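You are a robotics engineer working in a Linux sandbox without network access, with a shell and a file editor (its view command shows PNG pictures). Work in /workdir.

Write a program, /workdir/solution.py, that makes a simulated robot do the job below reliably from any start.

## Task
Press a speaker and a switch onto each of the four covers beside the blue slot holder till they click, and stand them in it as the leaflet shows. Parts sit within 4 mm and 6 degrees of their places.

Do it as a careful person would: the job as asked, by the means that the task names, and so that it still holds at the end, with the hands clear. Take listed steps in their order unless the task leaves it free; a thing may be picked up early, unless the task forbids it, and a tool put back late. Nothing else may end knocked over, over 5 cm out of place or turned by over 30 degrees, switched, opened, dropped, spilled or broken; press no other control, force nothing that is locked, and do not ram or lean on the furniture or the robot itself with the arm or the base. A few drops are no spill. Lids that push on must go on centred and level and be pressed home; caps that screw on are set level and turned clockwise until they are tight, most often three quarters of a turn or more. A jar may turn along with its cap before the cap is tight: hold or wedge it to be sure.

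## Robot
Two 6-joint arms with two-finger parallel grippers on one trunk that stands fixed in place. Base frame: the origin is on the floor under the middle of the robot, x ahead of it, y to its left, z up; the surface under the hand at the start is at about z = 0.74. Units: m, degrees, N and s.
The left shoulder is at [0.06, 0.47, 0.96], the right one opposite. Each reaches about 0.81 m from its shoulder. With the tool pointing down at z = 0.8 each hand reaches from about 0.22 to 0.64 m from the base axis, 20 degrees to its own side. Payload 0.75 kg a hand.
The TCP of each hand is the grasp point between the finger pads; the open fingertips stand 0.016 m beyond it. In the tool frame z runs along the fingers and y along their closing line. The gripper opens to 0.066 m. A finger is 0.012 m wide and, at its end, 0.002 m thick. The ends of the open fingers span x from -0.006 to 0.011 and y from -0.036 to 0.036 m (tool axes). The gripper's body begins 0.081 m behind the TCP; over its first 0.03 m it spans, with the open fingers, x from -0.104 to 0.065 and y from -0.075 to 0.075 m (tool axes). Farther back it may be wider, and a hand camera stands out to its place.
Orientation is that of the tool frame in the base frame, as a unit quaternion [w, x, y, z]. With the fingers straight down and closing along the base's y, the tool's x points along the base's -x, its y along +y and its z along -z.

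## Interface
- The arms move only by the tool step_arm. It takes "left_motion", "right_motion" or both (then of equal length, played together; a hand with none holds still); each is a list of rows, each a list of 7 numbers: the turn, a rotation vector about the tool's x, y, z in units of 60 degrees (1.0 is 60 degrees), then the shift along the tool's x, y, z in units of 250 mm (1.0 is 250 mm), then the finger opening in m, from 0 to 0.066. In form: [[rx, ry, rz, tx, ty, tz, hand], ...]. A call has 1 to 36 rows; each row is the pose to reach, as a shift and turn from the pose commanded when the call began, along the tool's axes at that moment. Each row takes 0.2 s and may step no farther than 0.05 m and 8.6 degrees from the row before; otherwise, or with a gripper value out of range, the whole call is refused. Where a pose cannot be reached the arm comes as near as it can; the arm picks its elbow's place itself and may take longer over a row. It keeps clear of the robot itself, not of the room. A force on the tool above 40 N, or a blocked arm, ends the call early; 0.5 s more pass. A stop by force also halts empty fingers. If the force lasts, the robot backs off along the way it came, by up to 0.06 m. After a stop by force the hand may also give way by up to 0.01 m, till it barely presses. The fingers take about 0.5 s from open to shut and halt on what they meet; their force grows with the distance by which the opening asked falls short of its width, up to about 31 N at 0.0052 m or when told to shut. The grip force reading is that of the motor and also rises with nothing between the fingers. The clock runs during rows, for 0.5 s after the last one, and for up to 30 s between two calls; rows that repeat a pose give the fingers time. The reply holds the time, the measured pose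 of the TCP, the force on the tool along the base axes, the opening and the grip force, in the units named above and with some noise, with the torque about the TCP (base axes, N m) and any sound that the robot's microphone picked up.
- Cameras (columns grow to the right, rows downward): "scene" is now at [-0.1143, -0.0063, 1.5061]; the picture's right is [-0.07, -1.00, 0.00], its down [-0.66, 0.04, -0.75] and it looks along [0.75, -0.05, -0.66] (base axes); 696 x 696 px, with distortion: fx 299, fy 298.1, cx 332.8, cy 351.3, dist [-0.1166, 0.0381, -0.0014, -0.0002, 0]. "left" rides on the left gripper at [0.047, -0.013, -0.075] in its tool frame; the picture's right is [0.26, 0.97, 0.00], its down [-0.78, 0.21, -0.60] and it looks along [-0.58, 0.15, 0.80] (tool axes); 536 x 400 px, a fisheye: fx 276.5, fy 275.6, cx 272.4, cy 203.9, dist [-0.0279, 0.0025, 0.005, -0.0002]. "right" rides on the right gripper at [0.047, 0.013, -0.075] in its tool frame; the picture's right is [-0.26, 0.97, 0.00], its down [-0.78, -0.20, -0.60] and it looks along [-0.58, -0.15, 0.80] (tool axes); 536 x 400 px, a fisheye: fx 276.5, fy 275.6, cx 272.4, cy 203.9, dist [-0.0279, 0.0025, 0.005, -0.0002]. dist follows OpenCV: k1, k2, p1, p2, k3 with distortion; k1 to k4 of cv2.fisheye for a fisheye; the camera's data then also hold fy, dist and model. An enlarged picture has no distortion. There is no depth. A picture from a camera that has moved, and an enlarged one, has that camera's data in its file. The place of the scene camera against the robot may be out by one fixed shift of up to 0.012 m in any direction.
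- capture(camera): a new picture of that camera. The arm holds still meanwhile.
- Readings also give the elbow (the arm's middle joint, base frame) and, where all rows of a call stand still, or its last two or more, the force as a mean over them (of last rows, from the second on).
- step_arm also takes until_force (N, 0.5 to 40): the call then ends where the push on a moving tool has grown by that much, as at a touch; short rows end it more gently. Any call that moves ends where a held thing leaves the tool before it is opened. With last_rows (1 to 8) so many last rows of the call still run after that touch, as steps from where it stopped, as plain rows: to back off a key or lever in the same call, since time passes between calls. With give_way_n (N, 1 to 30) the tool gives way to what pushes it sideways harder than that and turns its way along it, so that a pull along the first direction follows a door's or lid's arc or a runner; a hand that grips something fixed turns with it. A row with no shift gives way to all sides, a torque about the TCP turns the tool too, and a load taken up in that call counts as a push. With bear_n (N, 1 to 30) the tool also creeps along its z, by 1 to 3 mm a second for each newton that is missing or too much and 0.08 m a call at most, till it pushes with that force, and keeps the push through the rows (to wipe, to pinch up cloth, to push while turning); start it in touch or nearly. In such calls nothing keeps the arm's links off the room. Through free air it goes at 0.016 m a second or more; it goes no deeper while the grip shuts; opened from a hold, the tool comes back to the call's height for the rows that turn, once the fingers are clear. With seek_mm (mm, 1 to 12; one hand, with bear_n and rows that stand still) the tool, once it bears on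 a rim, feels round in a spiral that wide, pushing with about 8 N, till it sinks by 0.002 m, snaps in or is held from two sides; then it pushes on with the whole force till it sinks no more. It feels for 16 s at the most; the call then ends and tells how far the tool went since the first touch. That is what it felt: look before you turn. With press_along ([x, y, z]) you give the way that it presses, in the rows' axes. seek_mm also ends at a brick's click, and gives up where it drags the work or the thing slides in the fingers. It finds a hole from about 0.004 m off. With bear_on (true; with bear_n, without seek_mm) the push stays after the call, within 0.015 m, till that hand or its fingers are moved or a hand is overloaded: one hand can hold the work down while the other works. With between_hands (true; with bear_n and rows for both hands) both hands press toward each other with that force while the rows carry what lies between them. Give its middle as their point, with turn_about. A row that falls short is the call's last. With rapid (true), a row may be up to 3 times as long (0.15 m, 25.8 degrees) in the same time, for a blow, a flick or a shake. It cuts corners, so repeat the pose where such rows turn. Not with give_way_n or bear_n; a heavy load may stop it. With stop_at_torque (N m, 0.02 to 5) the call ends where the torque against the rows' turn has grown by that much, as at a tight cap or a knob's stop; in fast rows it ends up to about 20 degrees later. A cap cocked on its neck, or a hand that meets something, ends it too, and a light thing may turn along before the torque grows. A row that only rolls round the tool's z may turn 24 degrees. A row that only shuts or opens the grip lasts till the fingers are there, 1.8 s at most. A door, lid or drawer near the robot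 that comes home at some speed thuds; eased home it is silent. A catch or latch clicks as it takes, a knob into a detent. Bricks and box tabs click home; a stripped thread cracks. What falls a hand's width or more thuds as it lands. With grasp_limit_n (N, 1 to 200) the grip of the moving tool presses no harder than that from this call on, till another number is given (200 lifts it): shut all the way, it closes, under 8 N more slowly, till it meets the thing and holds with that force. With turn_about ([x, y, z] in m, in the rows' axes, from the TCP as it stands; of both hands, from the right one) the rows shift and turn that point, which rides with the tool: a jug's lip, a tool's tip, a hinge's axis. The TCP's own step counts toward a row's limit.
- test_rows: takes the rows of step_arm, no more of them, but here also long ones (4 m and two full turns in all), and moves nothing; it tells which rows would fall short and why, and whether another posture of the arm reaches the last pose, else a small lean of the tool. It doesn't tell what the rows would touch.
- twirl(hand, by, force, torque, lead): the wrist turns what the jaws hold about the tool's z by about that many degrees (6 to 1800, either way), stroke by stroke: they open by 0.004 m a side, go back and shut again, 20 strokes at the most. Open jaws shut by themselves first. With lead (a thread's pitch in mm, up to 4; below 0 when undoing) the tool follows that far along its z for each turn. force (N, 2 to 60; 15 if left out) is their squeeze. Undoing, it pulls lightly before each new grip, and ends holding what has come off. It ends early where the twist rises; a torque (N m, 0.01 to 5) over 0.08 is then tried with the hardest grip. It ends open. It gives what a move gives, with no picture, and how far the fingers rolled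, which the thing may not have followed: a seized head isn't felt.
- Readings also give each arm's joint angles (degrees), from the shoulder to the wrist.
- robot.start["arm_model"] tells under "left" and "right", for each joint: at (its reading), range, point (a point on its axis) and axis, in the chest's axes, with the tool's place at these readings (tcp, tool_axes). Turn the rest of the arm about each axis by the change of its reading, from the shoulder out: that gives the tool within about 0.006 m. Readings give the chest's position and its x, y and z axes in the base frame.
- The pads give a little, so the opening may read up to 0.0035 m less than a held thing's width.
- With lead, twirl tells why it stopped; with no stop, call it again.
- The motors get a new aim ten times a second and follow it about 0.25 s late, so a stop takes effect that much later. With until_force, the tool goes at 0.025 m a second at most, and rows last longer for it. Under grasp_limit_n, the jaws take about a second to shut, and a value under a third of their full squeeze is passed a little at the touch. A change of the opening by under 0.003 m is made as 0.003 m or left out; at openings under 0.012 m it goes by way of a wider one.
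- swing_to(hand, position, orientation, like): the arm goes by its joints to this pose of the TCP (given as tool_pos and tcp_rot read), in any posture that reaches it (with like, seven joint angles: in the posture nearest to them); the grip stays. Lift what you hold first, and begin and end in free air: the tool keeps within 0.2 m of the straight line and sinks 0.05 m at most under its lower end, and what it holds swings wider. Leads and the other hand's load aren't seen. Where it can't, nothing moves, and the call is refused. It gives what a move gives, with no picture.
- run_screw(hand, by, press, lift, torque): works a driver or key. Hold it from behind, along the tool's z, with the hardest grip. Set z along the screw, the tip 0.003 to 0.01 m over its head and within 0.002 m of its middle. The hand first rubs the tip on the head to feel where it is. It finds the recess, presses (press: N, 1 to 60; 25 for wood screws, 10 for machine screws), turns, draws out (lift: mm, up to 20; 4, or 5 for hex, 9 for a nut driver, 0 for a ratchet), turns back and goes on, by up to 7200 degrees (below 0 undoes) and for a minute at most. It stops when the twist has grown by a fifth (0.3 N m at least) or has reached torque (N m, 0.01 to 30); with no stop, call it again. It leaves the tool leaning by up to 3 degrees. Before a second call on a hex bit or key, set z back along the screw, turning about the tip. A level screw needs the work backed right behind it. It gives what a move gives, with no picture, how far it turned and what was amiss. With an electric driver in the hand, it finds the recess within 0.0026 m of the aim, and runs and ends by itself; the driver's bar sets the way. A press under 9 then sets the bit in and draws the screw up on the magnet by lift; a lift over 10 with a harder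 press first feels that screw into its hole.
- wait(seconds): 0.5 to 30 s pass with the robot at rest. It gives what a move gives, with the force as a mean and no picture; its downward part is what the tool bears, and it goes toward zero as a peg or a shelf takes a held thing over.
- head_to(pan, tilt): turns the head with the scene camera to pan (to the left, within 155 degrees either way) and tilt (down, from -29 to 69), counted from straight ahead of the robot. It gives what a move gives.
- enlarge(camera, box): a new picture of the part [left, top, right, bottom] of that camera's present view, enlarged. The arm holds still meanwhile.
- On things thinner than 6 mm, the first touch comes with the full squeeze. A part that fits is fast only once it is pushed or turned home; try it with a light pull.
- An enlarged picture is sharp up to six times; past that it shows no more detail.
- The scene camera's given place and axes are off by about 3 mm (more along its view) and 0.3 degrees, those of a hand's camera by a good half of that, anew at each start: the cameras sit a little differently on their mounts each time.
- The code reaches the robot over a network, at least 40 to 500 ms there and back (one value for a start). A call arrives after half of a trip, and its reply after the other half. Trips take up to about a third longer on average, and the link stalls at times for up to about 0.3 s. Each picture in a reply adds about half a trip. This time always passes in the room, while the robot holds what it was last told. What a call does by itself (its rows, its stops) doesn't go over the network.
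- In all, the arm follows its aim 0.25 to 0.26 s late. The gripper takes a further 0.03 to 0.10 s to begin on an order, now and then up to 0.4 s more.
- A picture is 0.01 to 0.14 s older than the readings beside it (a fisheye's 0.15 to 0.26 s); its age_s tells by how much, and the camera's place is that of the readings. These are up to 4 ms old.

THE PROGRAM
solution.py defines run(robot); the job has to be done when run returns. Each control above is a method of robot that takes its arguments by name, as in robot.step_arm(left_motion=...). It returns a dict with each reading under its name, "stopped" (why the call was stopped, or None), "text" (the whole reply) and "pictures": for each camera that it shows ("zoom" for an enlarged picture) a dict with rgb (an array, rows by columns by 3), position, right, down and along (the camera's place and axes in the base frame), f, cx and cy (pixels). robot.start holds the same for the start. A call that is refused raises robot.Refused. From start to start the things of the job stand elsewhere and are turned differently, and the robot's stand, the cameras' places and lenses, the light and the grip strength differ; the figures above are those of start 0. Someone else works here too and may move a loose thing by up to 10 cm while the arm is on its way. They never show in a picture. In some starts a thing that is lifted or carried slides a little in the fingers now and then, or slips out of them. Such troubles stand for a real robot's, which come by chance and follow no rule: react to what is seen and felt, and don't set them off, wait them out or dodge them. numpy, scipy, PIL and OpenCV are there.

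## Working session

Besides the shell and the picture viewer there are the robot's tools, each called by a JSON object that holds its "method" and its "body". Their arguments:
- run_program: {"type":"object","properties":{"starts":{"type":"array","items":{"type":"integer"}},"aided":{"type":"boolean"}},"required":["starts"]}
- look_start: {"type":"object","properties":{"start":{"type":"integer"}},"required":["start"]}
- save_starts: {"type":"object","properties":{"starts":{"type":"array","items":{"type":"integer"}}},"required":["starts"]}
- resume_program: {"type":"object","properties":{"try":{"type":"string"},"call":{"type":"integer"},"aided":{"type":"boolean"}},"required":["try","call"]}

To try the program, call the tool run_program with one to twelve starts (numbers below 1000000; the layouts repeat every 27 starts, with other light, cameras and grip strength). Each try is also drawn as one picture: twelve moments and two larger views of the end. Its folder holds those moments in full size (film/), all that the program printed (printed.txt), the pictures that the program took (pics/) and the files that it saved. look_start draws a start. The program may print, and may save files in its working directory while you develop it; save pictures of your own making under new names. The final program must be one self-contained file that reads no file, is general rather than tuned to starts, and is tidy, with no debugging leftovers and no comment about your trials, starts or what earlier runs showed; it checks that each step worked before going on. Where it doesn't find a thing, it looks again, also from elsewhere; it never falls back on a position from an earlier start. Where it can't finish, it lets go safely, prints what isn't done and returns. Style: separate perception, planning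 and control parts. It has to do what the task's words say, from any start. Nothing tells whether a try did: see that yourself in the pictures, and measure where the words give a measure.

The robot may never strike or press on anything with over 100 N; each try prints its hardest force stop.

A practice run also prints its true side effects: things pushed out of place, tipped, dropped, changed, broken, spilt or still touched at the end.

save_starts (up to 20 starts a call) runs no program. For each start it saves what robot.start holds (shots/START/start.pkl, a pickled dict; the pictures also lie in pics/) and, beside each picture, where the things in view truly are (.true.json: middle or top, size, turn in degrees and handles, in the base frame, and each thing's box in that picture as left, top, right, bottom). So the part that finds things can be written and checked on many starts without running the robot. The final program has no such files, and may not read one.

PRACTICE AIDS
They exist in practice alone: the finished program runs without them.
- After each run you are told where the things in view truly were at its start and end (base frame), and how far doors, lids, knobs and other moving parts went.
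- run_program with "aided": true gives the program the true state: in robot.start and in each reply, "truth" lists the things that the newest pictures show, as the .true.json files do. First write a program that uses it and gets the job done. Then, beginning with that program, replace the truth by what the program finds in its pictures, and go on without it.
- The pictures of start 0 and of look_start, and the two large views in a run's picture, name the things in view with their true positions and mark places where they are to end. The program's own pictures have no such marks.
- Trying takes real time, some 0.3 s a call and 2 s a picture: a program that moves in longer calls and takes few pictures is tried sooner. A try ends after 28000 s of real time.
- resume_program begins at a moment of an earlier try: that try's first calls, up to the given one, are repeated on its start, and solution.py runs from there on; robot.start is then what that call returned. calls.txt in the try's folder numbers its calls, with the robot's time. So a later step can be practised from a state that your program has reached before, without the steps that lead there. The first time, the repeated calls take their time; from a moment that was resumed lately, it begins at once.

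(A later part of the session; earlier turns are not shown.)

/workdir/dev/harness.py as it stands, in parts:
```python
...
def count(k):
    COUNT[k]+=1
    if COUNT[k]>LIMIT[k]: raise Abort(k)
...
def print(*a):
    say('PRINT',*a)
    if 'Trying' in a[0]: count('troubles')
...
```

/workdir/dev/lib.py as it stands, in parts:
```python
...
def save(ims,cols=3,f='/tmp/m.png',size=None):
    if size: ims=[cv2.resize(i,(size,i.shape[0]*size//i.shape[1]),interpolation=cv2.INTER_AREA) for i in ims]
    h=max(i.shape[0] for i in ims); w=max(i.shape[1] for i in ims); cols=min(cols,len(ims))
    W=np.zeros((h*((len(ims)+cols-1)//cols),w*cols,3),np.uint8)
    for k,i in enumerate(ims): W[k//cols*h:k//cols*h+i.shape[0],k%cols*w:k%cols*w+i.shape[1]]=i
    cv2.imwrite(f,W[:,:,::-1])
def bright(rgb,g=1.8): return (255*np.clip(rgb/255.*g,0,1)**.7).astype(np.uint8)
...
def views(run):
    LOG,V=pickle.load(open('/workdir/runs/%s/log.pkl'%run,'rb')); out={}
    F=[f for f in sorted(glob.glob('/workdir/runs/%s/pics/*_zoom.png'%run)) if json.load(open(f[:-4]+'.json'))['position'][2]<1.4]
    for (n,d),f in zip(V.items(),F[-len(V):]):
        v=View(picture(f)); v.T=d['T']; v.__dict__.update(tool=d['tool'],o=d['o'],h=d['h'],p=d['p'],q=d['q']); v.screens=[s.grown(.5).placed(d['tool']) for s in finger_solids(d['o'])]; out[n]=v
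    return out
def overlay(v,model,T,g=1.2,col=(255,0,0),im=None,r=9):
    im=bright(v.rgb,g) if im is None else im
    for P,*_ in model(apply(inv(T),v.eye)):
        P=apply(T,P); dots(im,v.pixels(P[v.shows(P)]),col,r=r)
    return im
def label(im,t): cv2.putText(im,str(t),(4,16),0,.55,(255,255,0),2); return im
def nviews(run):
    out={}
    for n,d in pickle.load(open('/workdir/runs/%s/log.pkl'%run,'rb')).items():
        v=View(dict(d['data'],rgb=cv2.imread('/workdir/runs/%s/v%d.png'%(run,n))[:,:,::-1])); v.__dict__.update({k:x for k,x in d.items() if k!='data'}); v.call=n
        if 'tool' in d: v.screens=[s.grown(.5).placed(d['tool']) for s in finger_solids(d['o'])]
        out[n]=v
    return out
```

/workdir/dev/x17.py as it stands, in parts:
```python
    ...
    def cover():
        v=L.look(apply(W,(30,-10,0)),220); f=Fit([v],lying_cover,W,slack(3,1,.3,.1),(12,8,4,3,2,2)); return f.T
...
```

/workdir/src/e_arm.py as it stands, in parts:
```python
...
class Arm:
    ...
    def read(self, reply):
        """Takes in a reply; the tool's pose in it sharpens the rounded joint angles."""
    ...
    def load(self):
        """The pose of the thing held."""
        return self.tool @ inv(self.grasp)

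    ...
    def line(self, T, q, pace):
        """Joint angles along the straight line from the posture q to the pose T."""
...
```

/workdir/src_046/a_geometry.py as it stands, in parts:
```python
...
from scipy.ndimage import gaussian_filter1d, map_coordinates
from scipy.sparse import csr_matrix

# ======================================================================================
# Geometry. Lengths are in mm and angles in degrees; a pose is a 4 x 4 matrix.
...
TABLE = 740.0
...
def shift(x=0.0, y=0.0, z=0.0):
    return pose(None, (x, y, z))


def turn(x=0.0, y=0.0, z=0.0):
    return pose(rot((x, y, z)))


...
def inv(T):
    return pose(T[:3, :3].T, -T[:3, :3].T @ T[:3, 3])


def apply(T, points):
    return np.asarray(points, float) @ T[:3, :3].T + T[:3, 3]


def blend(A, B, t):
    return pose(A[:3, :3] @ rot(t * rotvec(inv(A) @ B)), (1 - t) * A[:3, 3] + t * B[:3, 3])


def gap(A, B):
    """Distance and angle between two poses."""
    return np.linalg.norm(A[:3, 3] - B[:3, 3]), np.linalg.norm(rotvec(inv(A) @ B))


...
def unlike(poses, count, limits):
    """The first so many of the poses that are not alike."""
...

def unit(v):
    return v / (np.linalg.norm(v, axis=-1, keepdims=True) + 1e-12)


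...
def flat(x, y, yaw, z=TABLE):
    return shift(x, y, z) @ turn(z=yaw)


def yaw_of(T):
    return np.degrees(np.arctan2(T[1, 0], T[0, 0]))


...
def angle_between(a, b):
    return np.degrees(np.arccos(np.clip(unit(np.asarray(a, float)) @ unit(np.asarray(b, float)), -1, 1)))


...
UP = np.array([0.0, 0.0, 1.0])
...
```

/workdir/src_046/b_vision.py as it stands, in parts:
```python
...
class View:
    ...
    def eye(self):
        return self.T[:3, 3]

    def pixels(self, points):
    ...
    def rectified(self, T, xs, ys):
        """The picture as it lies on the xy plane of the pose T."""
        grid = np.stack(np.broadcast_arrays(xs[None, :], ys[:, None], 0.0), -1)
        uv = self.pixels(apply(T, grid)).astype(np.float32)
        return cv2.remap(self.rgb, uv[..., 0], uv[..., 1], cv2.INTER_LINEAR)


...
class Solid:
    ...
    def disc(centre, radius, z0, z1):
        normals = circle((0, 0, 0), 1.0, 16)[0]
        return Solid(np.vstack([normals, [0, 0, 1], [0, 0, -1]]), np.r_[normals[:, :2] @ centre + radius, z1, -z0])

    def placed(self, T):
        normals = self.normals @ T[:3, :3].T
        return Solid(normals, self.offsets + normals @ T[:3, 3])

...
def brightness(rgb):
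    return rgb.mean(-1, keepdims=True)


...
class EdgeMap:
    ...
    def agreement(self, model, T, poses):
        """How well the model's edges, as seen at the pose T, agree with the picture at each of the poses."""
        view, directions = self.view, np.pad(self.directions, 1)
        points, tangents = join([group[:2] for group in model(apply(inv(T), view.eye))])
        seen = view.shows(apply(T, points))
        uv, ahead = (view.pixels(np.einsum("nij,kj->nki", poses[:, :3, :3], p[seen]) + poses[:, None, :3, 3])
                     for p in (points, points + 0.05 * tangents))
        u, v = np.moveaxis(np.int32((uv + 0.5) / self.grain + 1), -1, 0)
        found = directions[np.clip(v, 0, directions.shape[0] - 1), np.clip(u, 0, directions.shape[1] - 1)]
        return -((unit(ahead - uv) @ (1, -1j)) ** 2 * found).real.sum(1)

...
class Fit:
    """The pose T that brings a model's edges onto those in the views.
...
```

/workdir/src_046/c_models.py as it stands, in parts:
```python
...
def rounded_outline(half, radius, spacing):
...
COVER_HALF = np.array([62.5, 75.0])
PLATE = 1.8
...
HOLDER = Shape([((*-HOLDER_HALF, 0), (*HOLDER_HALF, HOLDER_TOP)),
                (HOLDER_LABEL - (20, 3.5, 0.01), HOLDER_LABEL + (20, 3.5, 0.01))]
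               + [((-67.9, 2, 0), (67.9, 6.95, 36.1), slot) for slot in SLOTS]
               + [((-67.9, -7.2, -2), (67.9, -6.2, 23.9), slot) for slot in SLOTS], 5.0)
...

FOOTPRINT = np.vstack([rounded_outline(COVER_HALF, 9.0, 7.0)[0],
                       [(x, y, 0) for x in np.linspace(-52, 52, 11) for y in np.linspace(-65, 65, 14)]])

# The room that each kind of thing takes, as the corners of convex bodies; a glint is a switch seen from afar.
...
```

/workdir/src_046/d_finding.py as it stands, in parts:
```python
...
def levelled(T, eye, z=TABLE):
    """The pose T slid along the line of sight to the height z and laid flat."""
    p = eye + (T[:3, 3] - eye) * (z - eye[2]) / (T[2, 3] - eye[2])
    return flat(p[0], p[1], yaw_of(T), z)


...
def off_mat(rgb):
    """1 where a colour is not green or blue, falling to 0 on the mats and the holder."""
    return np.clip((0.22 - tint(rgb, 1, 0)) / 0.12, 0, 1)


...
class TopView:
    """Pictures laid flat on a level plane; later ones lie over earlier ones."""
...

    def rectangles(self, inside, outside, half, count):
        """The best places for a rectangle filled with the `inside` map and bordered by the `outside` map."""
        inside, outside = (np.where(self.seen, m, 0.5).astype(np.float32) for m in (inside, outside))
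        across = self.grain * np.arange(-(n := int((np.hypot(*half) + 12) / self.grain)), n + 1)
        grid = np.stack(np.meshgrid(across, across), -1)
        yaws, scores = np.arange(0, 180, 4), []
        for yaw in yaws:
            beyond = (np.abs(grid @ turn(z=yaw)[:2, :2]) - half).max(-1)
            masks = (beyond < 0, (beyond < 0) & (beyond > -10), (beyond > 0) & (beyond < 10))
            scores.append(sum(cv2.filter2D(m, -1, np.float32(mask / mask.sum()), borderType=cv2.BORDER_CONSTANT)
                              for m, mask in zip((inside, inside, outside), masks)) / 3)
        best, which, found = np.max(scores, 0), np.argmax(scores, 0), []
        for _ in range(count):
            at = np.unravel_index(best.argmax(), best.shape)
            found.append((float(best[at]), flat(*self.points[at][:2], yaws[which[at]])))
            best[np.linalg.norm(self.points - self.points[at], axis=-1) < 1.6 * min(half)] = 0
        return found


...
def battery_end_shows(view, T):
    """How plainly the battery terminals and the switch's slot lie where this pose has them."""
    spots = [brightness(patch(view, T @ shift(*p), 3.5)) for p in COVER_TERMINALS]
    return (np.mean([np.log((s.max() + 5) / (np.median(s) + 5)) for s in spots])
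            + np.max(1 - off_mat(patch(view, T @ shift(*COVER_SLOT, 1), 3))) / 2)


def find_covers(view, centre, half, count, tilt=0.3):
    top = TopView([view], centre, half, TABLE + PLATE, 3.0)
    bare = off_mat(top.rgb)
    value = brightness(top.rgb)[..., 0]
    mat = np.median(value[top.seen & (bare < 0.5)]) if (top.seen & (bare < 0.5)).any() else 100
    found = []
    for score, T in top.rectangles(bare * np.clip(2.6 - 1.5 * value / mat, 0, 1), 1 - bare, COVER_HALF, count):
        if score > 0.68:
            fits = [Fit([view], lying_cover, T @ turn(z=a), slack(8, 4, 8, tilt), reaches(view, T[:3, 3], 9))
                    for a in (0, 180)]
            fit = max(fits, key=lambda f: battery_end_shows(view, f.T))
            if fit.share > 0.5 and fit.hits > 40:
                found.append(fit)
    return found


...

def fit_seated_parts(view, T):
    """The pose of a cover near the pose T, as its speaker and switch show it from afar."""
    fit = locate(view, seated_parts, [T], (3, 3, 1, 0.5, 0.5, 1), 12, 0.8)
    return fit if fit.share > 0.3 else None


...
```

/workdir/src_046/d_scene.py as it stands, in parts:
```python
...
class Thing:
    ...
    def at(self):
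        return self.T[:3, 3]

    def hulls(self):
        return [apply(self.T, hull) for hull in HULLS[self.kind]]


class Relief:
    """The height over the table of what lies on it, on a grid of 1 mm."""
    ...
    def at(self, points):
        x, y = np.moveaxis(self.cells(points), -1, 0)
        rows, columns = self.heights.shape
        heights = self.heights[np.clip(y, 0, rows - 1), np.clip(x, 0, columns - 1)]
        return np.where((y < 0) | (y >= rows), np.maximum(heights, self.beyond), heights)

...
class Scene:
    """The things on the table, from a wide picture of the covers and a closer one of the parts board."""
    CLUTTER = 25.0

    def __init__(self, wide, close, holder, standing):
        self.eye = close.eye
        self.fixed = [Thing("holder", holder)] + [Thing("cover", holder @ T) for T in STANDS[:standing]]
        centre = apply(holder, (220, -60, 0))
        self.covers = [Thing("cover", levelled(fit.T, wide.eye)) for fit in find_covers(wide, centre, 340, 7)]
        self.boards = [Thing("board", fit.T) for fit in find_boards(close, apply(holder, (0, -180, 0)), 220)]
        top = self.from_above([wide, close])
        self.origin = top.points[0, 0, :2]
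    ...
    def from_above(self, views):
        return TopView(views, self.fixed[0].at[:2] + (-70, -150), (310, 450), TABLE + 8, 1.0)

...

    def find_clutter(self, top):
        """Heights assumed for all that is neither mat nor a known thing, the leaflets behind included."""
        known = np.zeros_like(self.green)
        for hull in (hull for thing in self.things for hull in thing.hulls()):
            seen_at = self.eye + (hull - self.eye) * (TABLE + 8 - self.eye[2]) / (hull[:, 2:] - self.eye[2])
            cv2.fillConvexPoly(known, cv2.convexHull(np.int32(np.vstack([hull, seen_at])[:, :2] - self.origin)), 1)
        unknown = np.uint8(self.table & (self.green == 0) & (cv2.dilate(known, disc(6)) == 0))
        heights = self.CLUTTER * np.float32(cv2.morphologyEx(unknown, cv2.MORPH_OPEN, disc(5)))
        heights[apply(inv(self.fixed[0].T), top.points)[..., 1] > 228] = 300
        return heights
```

View /tmp/m.png

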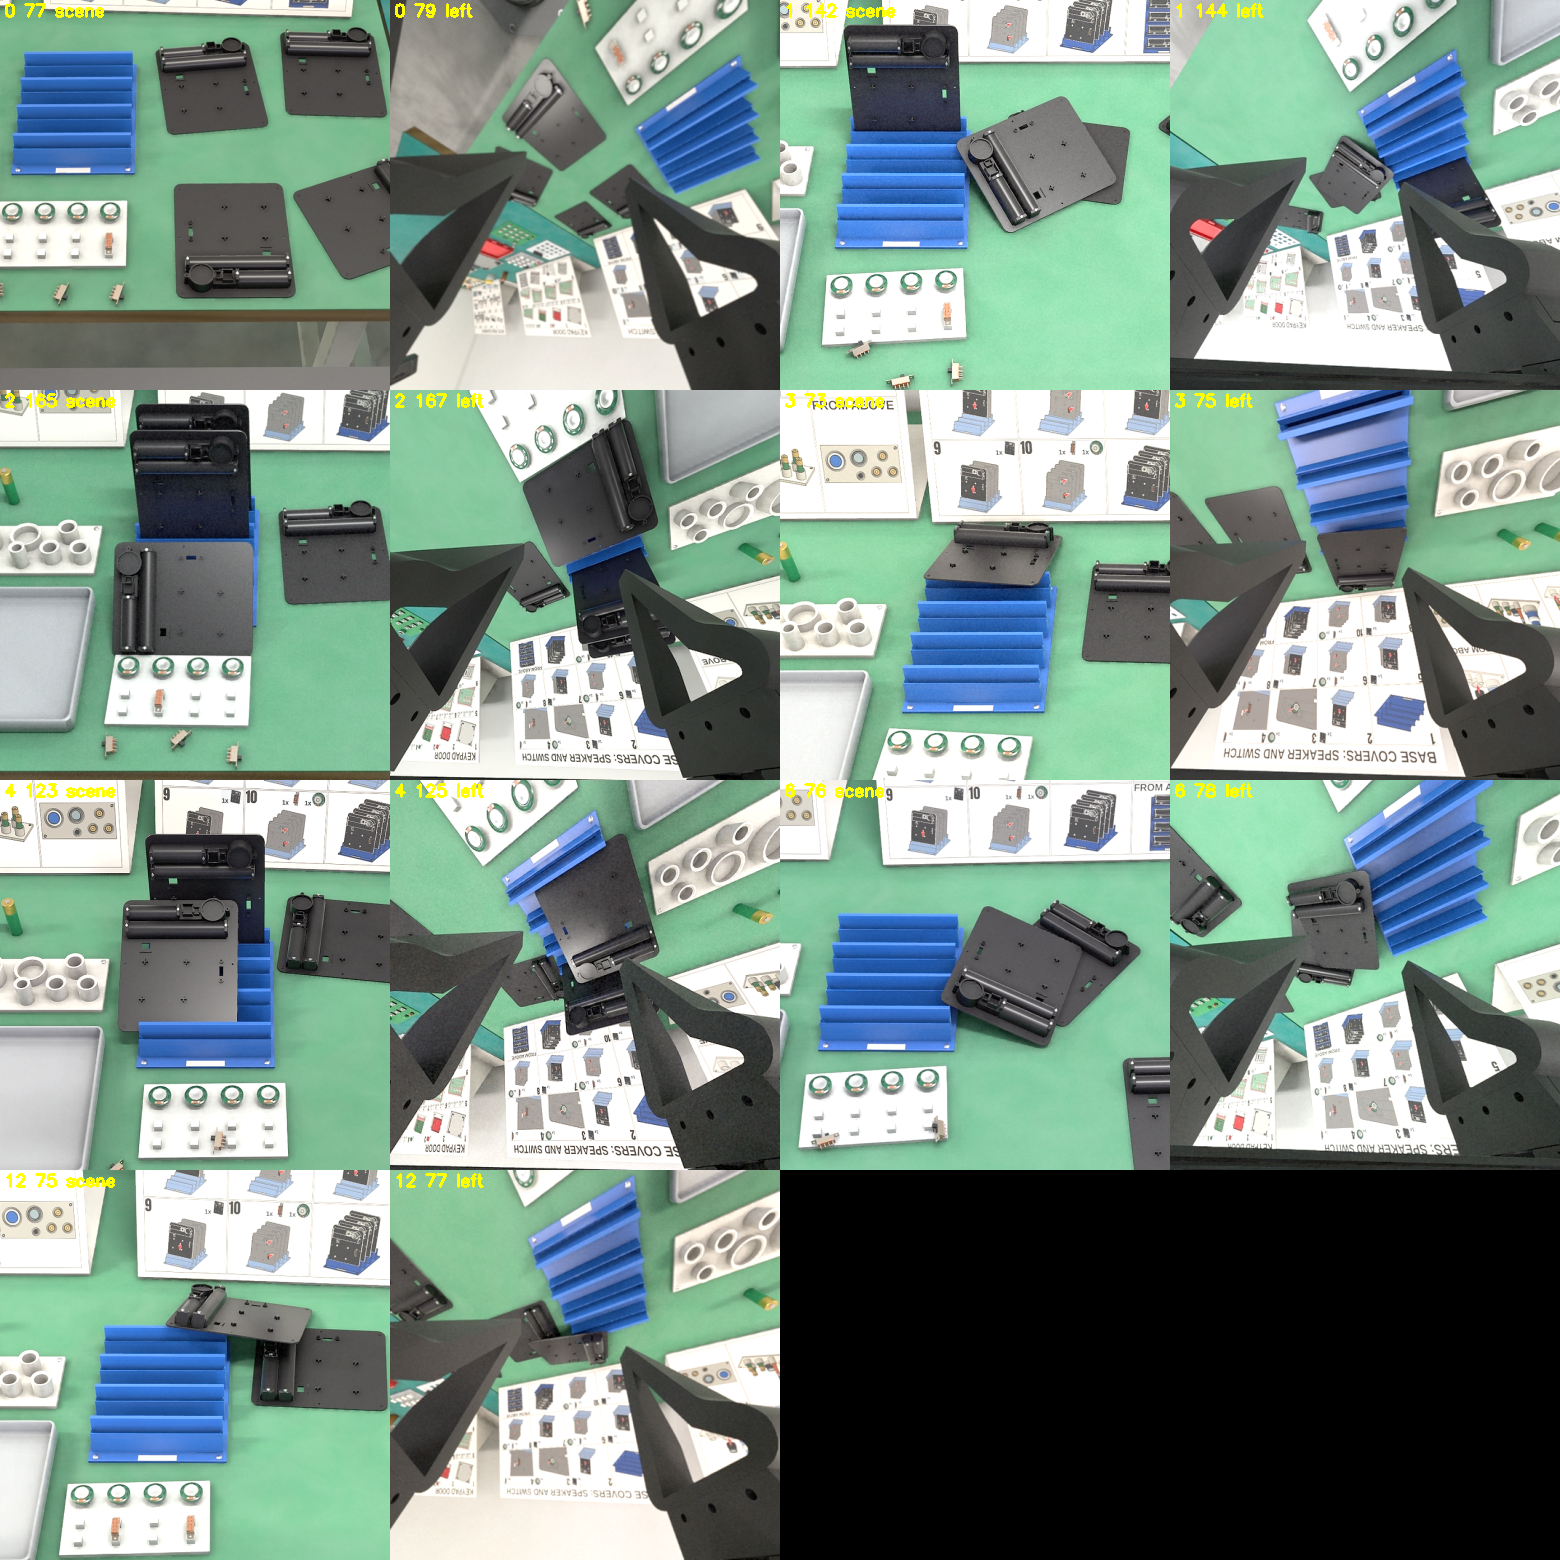

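```bash
cd /workdir && python3 - <<'E'
def edit(p):
    global s,path
    path=p; s=open(p).read()
def rep(a,b):
    global s
    assert s.count(a)==1,(a,s.count(a)); s=s.replace(a,b); open(path,'w').write(s)
edit('src/a_geometry.py')
rep("from scipy.sparse import csr_matrix\n","from scipy.sparse import csr_matrix\nfrom scipy.spatial.transform import Rotation\n")
rep('''def unit(v):''','''def evolve(merit, poses, spreads, count):
    """The best poses, unlike one another, after scattering the best so far by each spread in mm and degrees."""
    chance = np.random.default_rng(0)
    for spread in spreads:
        best = np.array(unlike(poses[np.argsort(-merit(poses))[:300]], 30, (spread, spread)))
        poses = np.repeat(best, 50, 0)
        poses[:, :3, 3] += chance.normal(0, spread / 2, (len(poses), 3))
        turns = Rotation.from_rotvec(chance.normal(0, spread / 2, (len(poses), 3)), degrees=True)
        poses[:, :3, :3] = turns.as_matrix() @ poses[:, :3, :3]
        poses[::50] = best
    return unlike(poses[np.argsort(-merit(poses))[:300]], count, (8, 8))


def unit(v):''')
rep('''def blend(A''','''def apply_each(poses, points):
    return np.asarray(points, float) @ poses[:, :3, :3].transpose(0, 2, 1) + poses[:, None, :3, 3]


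def cast(eye, points, z):
    """Where the lines of sight through the points meet the level z."""
    return eye + (points - eye) * (z - eye[2]) / (points[..., 2:] - eye[2])


def blend(A''')
edit('src/b_vision.py')
rep('''        uv, ahead = (view.pixels(np.einsum("nij,kj->nki", poses[:, :3, :3], p[seen]) + poses[:, None, :3, 3])
                     for p in (points, points + 0.05 * tangents))
''','''        uv, ahead = (view.pixels(apply_each(poses, p[seen])) for p in (points, points + 0.05 * tangents))
''')
edit('src/d_finding.py')
rep('''    p = eye + (T[:3, 3] - eye) * (z - eye[2]) / (T[2, 3] - eye[2])
    return flat(p[0], p[1], yaw_of(T), z)
''','''    return flat(*cast(eye, T[:3, 3], z)[:2], yaw_of(T), z)
''')
rep('''    def rectangles(self''','''    def darkness(self):
        """1 where the colour may be that of a cover, falling to 0 on the mats and on all that is brighter."""
        bare, value = off_mat(self.rgb), brightness(self.rgb)[..., 0]
        mat = self.seen & (bare < 0.5)
        return bare * np.clip(2.6 - 1.5 * value / (np.median(value[mat]) if mat.any() else 100), 0, 1)

    def rectangles(self''')
rep('''    top = TopView([view], centre, half, TABLE + PLATE, 3.0)
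    bare = off_mat(top.rgb)
    value = brightness(top.rgb)[..., 0]
    mat = np.median(value[top.seen & (bare < 0.5)]) if (top.seen & (bare < 0.5)).any() else 100
    found = []
    for score, T in top.rectangles(bare * np.clip(2.6 - 1.5 * value / mat, 0, 1), 1 - bare, COVER_HALF, count):
''','''    top, found = TopView([view], centre, half, TABLE + PLATE, 3.0), []
    for score, T in top.rectangles(top.darkness(), 1 - off_mat(top.rgb), COVER_HALF, count):
''')
edit('src/d_scene.py')
rep('''        known = np.zeros_like(self.green)
        for hull in (hull for thing in self.things for hull in thing.hulls()):
            seen_at = self.eye + (hull - self.eye) * (TABLE + 8 - self.eye[2]) / (hull[:, 2:] - self.eye[2])
            cv2.fillConvexPoly(known, cv2.convexHull(np.int32(np.vstack([hull, seen_at])[:, :2] - self.origin)), 1)
''','''        hulls = [hull for thing in self.things for hull in thing.hulls()]
        known = self.painted(np.vstack([hull, cast(self.eye, hull, self.LEVEL)]) for hull in hulls)
''')
rep('''    CLUTTER = 25.0
''','''    CLUTTER, LEVEL = 25.0, TABLE + 8
''')
rep("(310, 450), TABLE + 8, 1.0)","(310, 450), self.LEVEL, 1.0)")
rep('''    def find_clutter(self''','''    def painted(self, hulls):
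        """A map of the places that the hulls lie over."""
        mask = np.zeros_like(self.green)
        for hull in hulls:
            cv2.fillConvexPoly(mask, cv2.convexHull(np.int32(hull[:, :2] - self.origin)), 1)
        return mask

    def find_fallen(self, cover, views, point, kinds):
        """Finds a cover, however it lies round the point, by the dark area that no other cover accounts for."""
        others = [hull for thing in self.fixed[1:] + self.covers if thing is not cover for hull in thing.hulls()]
        maps = []
        for view in views:
            top, taken = self.from_above([view]), self.painted(cast(view.eye, hull, self.LEVEL) for hull in others)
            dark = (2 * top.darkness() - 1) * (top.seen & self.table)
            dark = np.where(cv2.dilate(taken, disc(3)), np.minimum(dark, 0), dark)
            maps.append(Relief(self.origin, cv2.GaussianBlur(np.float32(dark), (0, 0), 3), 0.0))

        def overlap(poses):
            points = apply_each(poses, COVER_FACE)
            shown = [dark.at(cast(view.eye, points, self.LEVEL)).mean(1)
                     * np.abs((unit(view.eye - poses[:, :3, 3]) * poses[:, :3, 2]).sum(1))
                     for view, dark in zip(views, maps)]
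            height = points[..., 2].min(1) - TABLE
            return np.mean(shown, 0) - np.maximum(0, np.abs(height - 22) - 22) / 100

        turns = [turn(*slope * unit(np.array(axis))) @ turn(z=yaw) for yaw in range(0, 180, 30) for slope in (0, 25, 55)
                 for axis in ((1, 0, 0), (-1, 0, 0), (0, 1, 0), (0, -1, 0))[:4 if slope else 1]]
        poses = np.array([shift(point[0] + x, point[1] + y, TABLE + 45) @ T for T in turns
                          for x in range(-120, 121, 24) for y in range(-120, 121, 24)])
        return fit_fallen_cover(views, evolve(overlap, poses, (24, 20, 16, 12, 8, 6, 4), 4), kinds)

    def find_clutter(self''')
edit('src/c_models.py')
rep('''FOOTPRINT = np.vstack([rounded_outline(COVER_HALF, 9.0, 7.0)[0],
                       [(x, y, 0) for x in np.linspace(-52, 52, 11) for y in np.linspace(-65, 65, 14)]])
''','''COVER_FACE = np.array([(x, y, 0) for x in np.linspace(-57, 57, 11) for y in np.linspace(-69.5, 69.5, 14)])
FOOTPRINT = np.vstack([rounded_outline(COVER_HALF, 9.0, 7.0)[0], COVER_FACE])
''')
edit('src/d_finding.py')
rep('''def fit_seated_parts(''','''def fit_fallen_cover(views, guesses, kinds):
    """A cover with these parts, batteries up, near one of the poses, which may have it the wrong way round."""
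    def refined(T, widths):
        return Fit(views, functools.partial(raised_cover, kinds=kinds), T, (8,) * 6, widths, 1.5)

    best = max((refined(T, (24, 16, 10, 6, 4, 3, 2)) for T in guesses), key=lambda fit: fit.hits)
    T = best.T if best.T[2, 2] > 0 else best.T @ turn(x=180)
    fit = refined(max((T, T @ turn(z=180)), key=lambda T: sum(battery_end_shows(view, T) for view in views)), (4, 2, 2))
    return fit if fit.share > 0.35 and fit.hits > 60 else None


def fit_seated_parts(''')
E
cat > dev/t51.py <<'E'
exec(open('/workdir/dev/lib.py').read())
import types
class U(pickle.Unpickler):
    def find_class(s,m,n): return globals()[n] if m.startswith('<') else super().find_class(m,n)
ims=[]
for s in (0,1,2,3,4,6,12):
    V=nviews('047_start%d'%s); N=sorted(V); k=max(i for i,n in enumerate(N) if V[n].h=='scene')
    n,st,arms,head,start,(cover,at)=U(open('/workdir/runs/047_start%d/fallen.pkl'%s,'rb')).load()
    sc=st['scene']; cover=min(sc.covers,key=lambda c:gap(c.T,cover.T)[0]); views=[V[n] for n in N[k:]]
    for use in (views[:3],views[:2],views):
        t=time.time(); f=sc.find_fallen(cover,use,at[:3,3],())
        print(s,len(use),'%.1fs'%(time.time()-t),f and (apply(f.T,(0,0,9)).round(1),round(yaw_of(f.T)),round(angle_between(f.T[:3,2],UP)),f.hits,round(f.share,2),[round(battery_end_shows(v,f.T)-battery_end_shows(v,f.T@turn(z=180)),1) for v in use]))
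    print('   ',[l for l in open('/workdir/runs/047_start%d/log.txt'%s) if 'TRUE' in l][-1].strip())
    for v in views[:2]: ims.append(label(cv2.resize(overlay(v,raised_cover,f.T,1.5,r=20) if f else bright(v.rgb),(390,390),interpolation=cv2.INTER_AREA),'%d %s'%(s,v.h)))
save(ims,4)
E
python3 dev/t51.py
```

```text
0 3 1.9s (array([369. , -69.9, 750.1]), 90, 1, 465, np.float64(0.89), [np.float32(1.9), np.float32(1.0), np.float32(1.2)])
0 2 1.3s (array([367.3, -70.5, 751.2]), 90, 0, 308, np.float64(0.87), [np.float32(2.0), np.float32(1.1)])
0 5 2.2s (array([369.1, -69.6, 749.1]), 90, 1, 751, np.float64(0.89), [np.float32(1.9), np.float32(0.9), np.float32(1.2), np.float32(0.7), np.float32(1.8)])
    [87 131s]      TRUE bare safe cover [373. -69. 749.] 90.00 0 [0.74, 0.759]
1 3 2.1s (array([561. , -38. , 771.8]), 30, 21, 243, np.float64(0.47), [np.float32(1.5), np.float32(0.6), np.float32(0.9)])
1 2 1.1s (array([559.3, -37.7, 772.8]), 30, 21, 158, np.float64(0.43), [np.float32(1.1), np.float32(0.6)])
1 5 2.7s (array([559.7, -37.1, 773.3]), 30, 21, 336, np.float64(0.42), [np.float32(1.5), np.float32(0.5), np.float32(0.8), np.float32(0.2), np.float32(1.1)])
    [152 280s]      TRUE bare safe cover [567. -41. 771.] 31.00 20 [0.74, 0.803]
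2 3 1.7s (array([470.6, 116.7, 780. ]), -1, 28, 339, np.float64(0.68), [np.float32(2.0), np.float32(1.0), np.float32(1.5)])
2 2 1.1s (array([471.5, 116.1, 780. ]), 0, 28, 254, np.float64(0.7), [np.float32(2.0), np.float32(1.1)])
2 5 2.6s (array([471.7, 117.2, 780. ]), -1, 27, 501, np.float64(0.62), [np.float32(2.0), np.float32(1.5), np.float32(1.6), np.float32(1.2), np.float32(0.6)])
    [175 276s]      TRUE bare safe cover [471. 116. 779.] 0.00 30 [0.74, 0.819]
3 3 1.9s (array([677.7, 206.6, 770.5]), 86, 13, 253, np.float64(0.55), [np.float32(-0.1), np.float32(0.1), np.float32(0.1)])
3 2 1.6s (array([674.7, 205.8, 772.9]), 86, 13, 161, np.float64(0.47), [np.float32(-0.1), np.float32(0.1)])
3 5 2.6s (array([678.1, 206.9, 771.1]), 87, 13, 380, np.float64(0.49), [np.float32(-0.3), np.float32(0.2), np.float32(0.1), np.float32(0.0), np.float32(-0.1)])
    [83 123s]      TRUE bare safe cover [668. 205. 775.] -95.00 21 [0.74, 0.811]
4 3 1.7s (array([518.8,  90.1, 794.1]), -87, 10, 202, np.float64(0.46), [np.float32(1.9), np.float32(1.4), np.float32(0.5)])
4 2 1.1s (array([515.7,  95.8, 776.5]), -90, 21, 170, np.float64(0.52), [np.float32(0.5), np.float32(0.6)])
4 5 2.7s (array([517.7,  89.2, 797. ]), -87, 13, 269, np.float64(0.36), [np.float32(1.9), np.float32(1.0), np.float32(1.1), np.float32(0.5), np.float32(0.5)])
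    [133 207s]      TRUE bare safe cover [509.  90. 799.] -90.00 21 [0.763, 0.834]
6 3 1.7s (array([501.8,  20.9, 776.5]), 73, 10, 188, np.float64(0.37), [np.float32(1.5), np.float32(1.1), np.float32(2.1)])
6 2 1.2s None
6 5 2.4s None
    [86 145s]      TRUE bare safe cover [503.  23. 770.] 74.00 18 [0.742, 0.797]
12 3 1.5s (array([660.8,  23.4, 772.6]), -12, 23, 220, np.float64(0.49), [np.float32(1.0), np.float32(0.6), np.float32(0.4)])
12 2 1.0s (array([661. ,  23.4, 772.7]), -12, 23, 163, np.float64(0.52), [np.float32(1.0), np.float32(0.5)])
12 5 2.4s (array([661.6,  24.2, 770.6]), -13, 23, 322, np.float64(0.44), [np.float32(0.3), np.float32(0.5), np.float32(0.3), np.float32(0.9), np.float32(0.6)])
    [85 144s]      TRUE bare safe cover [659.  25. 774.] -11.00 24 [0.74, 0.808]
```

View /tmp/m.png

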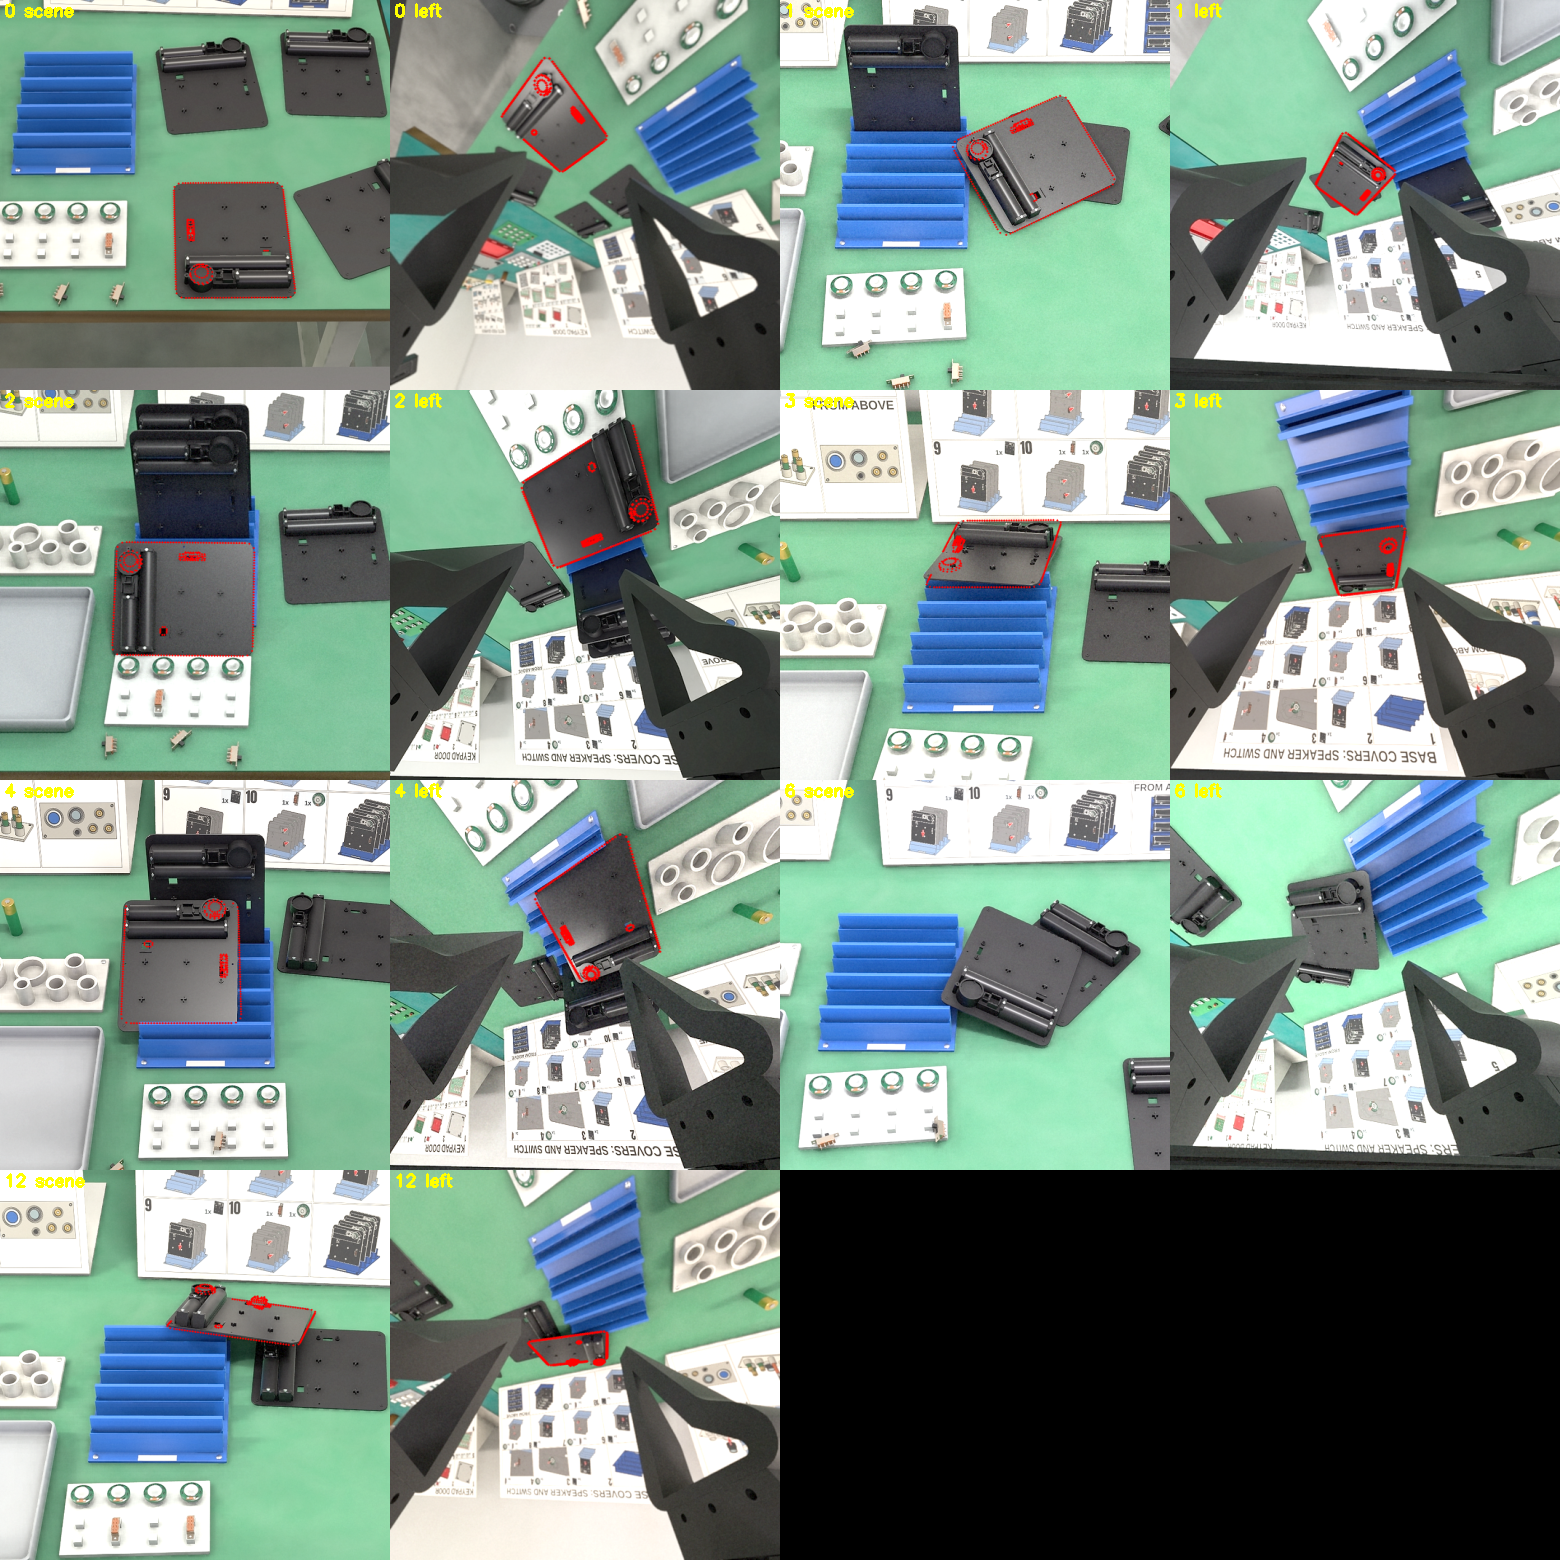

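```bash
cd /workdir && cat > dev/t52.py <<'E'
exec(open('/workdir/dev/lib.py').read())
class U(pickle.Unpickler):
    def find_class(s,m,n): return globals()[n] if m.startswith('<') else super().find_class(m,n)
OUT=rounded_outline(COVER_HALF,9.0,8.0); NRM=np.cross(OUT[1],UP)
def find_fallen(self, cover, views, point, kinds):
    others = [hull for thing in self.fixed[1:] + self.covers if thing is not cover for hull in thing.hulls()]
    maps = []
    for view in views:
        top, taken = self.from_above([view]), self.painted(cast(view.eye, hull, self.LEVEL) for hull in others)
        dark = (2 * top.darkness() - 1) * (top.seen & self.table)
        dark = np.where(cv2.dilate(taken, disc(3)), np.minimum(dark, 0), dark)
        light=np.where(top.seen,np.log(cv2.GaussianBlur(top.rgb,(0,0),0.7).max(-1)+10),np.nan)
        maps.append((Relief(self.origin, cv2.GaussianBlur(np.float32(dark), (0, 0), 3), 0.0),Relief(self.origin,light,0.0)))
    def overlap(poses):
        points = apply_each(poses, COVER_FACE)
        shown = [dark.at(cast(view.eye, points, self.LEVEL)).mean(1) * np.abs((unit(view.eye - poses[:, :3, 3]) * poses[:, :3, 2]).sum(1)) for view, (dark,_) in zip(views, maps)]
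        height = points[..., 2].min(1) - TABLE
        return np.mean(shown, 0) - np.maximum(0, np.abs(height - 22) - 22) / 100
    def contrast(poses,w):
        inner,outer=(apply_each(poses,OUT[0]+s*w*NRM+(0,0,1)) for s in (-1,1)); r=[]
        for view,(dark,light) in zip(views,maps):
            d=np.nan_to_num(light.at(cast(view.eye,outer,self.LEVEL))-light.at(cast(view.eye,inner,self.LEVEL)))
            r.append((0.6*np.clip(d/0.5,0,1)+0.4*np.clip(np.abs(d)/0.12,0,1)).mean(1))
        return np.mean(r,0)
    turns = [turn(*slope * unit(np.array(axis))) @ turn(z=yaw) for yaw in range(0, 180, 30) for slope in (0, 25, 55) for axis in ((1, 0, 0), (-1, 0, 0), (0, 1, 0), (0, -1, 0))[:4 if slope else 1]]
    poses = np.array([shift(point[0] + x, point[1] + y, TABLE + 45) @ T for T in turns for x in range(-120, 121, 24) for y in range(-120, 121, 24)])
    rng=np.random.default_rng(0)
    for spread in (24,20,16,12,12,9,9,7,7,5,5,4,3,3,2):
        m=AW*overlap(poses)+contrast(poses,max(1.5,spread/1.5))
        best=np.array(unlike(poses[np.argsort(-m)[:400]],24,(max(spread,5),max(spread,5)))); poses=np.repeat(best,60,0)
        sc=rng.uniform(0.1,0.6,(len(poses),1))*spread
        poses[:,:3,3]+=rng.normal(0,1,(len(poses),3))*sc; poses[:,:3,:3]=Rotation.from_rotvec(rng.normal(0,1,(len(poses),3))*sc,degrees=True).as_matrix()@poses[:,:3,:3]; poses[::60]=best
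    self.rough=best[0]
    for v in views: v.screens=v.screens[:2*(v.h!='scene')]+[s.placed(self.fixed[0].T) for s in HOLDER.solids[2:]]
    def refined(T, widths): return Fit(views, functools.partial(raised_cover, kinds=kinds), T, (4,) * 6, widths, 1.5)
    fits=[refined(T@turn(z=a),(7,5,3,2)) for T in best[:3] for a in (0,180)]
    fit=max(fits,key=lambda f:f.hits); T=fit.T
    return refined(max((T, T @ turn(z=180)), key=lambda T: sum(battery_end_shows(view, T) for view in views)), (3, 2, 2))
AW=float(sys.argv[1])
for s in (0,1,2,3,4,6,12):
    V=nviews('047_start%d'%s); N=sorted(V); k=max(i for i,n in enumerate(N) if V[n].h=='scene')
    n,st,arms,head,start,(cover,at)=U(open('/workdir/runs/047_start%d/fallen.pkl'%s,'rb')).load()
    sc=st['scene']; cover=min(sc.covers,key=lambda c:gap(c.T,cover.T)[0]); views=[V[n] for n in N[k:]]
    print([l for l in open('/workdir/runs/047_start%d/log.txt'%s) if 'TRUE' in l][-1].split('cover')[1].strip())
    for use in (views[:3],views):
        t=time.time(); f=find_fallen(sc,cover,use,at[:3,3],()); R=sc.rough
        print('  ',s,len(use),'%.1fs'%(time.time()-t),apply(R,(0,0,9)).round(),round(yaw_of(R)),round(angle_between(R[:3,2],UP)),'|',apply(f.T,(0,0,9)).round(),round(yaw_of(f.T)),round(angle_between(f.T[:3,2],UP)),f.hits,round(f.share,2))
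E
python3 dev/t52.py 1 & python3 dev/t52.py 0.4 > /tmp/o2; wait; cat /tmp/o2
```

```text
[373. -69. 749.] 90.00 0 [0.74, 0.759]
   0 3 2.9s [368. -70. 749.] 90 0 | [369. -70. 750.] 90 1 466 0.89
   0 5 7.7s [369. -69. 749.] 90 1 | [369. -70. 749.] 90 1 751 0.89
[567. -41. 771.] 31.00 20 [0.74, 0.803]
   1 3 3.5s [560. -39. 772.] 30 21 | [561. -38. 771.] 30 21 242 0.47
   1 5 11.4s [562. -41. 771.] 31 21 | [560. -38. 773.] 30 21 328 0.41
[471. 116. 779.] 0.00 30 [0.74, 0.819]
   2 3 2.3s [471. 118. 780.] 179 29 | [471. 117. 780.] -1 28 341 0.68
   2 5 8.9s [471. 116. 779.] -1 29 | [472. 117. 780.] -1 27 502 0.62
[668. 205. 775.] -95.00 21 [0.74, 0.811]
   3 3 3.2s [670. 204. 774.] 84 19 | [678. 207. 770.] 86 13 253 0.55
   3 5 8.8s [677. 202. 762.] 91 6 | [671. 203. 766.] -89 6 232 0.35
[509.  90. 799.] -90.00 21 [0.763, 0.834]
   4 3 2.4s [519.  89. 795.] 94 10 | [519.  90. 794.] -87 9 139 0.36
   4 5 9.2s [515.  91. 799.] 91 18 | [510.  92. 796.] -90 21 275 0.46
[503.  23. 770.] 74.00 18 [0.742, 0.797]
   6 3 3.6s [501.  22. 771.] 72 16 | [503.  21. 770.] 73 17 248 0.47
   6 5 10.0s [502.  23. 771.] 73 11 | [502.  20. 770.] 73 17 374 0.42
[659.  25. 774.] -11.00 24 [0.74, 0.808]
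   12 3 4.3s [663.  25. 773.] 169 24 | [660.  23. 773.] -12 23 219 0.49
   12 5 7.0s [662.  28. 773.] -11 24 | [662.  26. 771.] -12 23 316 0.43
[373. -69. 749.] 90.00 0 [0.74, 0.759]
   0 3 3.4s [368. -70. 751.] 90 1 | [369. -70. 750.] 90 1 465 0.89
   0 5 9.3s [369. -70. 748.] 91 1 | [369. -70. 749.] 90 1 751 0.89
[567. -41. 771.] 31.00 20 [0.74, 0.803]
   1 3 2.8s [561. -39. 772.] 30 20 | [561. -38. 772.] 30 21 241 0.47
   1 5 11.9s [562. -38. 773.] 31 19 | [567. -51. 774.] 31 20 369 0.46
[471. 116. 779.] 0.00 30 [0.74, 0.819]
   2 3 3.6s [471. 117. 780.] 0 30 | [471. 117. 780.] -1 28 341 0.68
   2 5 7.8s [471. 117. 778.] 0 29 | [472. 117. 780.] -1 27 502 0.62
[668. 205. 775.] -95.00 21 [0.74, 0.811]
   3 3 3.7s [669. 205. 776.] 84 19 | [669. 205. 773.] -95 20 217 0.51
   3 5 7.5s [677. 202. 762.] 90 6 | [674. 201. 762.] -90 7 243 0.37
[509.  90. 799.] -90.00 21 [0.763, 0.834]
   4 3 2.5s [520.  90. 794.] 95 11 | [503.  76. 803.] -180 21 195 0.47
   4 5 7.3s [514.  91. 799.] 91 18 | [510.  92. 796.] -90 21 275 0.46
[503.  23. 770.] 74.00 18 [0.742, 0.797]
   6 3 3.4s [502.  23. 770.] 73 14 | [503.  21. 770.] 73 17 247 0.47
   6 5 8.6s [502.  23. 768.] 73 13 | [501.  21. 775.] 73 11 311 0.36
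[659.  25. 774.] -11.00 24 [0.74, 0.808]
   12 3 3.6s [659.  26. 776.] -11 23 | [660.  23. 773.] -12 23 217 0.49
   12 5 6.7s [658.  25. 776.] -12 23 | [659.  23. 774.] -12 23 286 0.39
```

```bash
cd /workdir && cat > dev/t53.py <<'E'
exec(open('/workdir/dev/lib.py').read())
ims=[]
for r in ('047_start1','047_start4','047_start12'):
    V=nviews(r)
    L=[v for v in V.values() if v.h!='scene' and v.fits and v.fits[-1][0]=='lying_cover']
    for v in (L[0],L[2],L[-1]):
        T=v.fits[-1][1]; xs=np.arange(-70,70,0.27); ys=np.arange(80,10,-0.27)
        im=bright(v.rectified(T@shift(z=14),xs,ys),3); e=apply(inv(T),v.eye)
        for x in range(-60,61,20): cv2.line(im,(int((x+70)/.27),0),(int((x+70)/.27),8),(255,0,0))
        for y in range(20,80,10): cv2.line(im,(0,int((80-y)/.27)),(8,int((80-y)/.27)),(255,0,0))
        ims.append(label(im,str(e.round())))
save(ims,3)
E
python3 dev/t53.py
```

```text
(no output)
```

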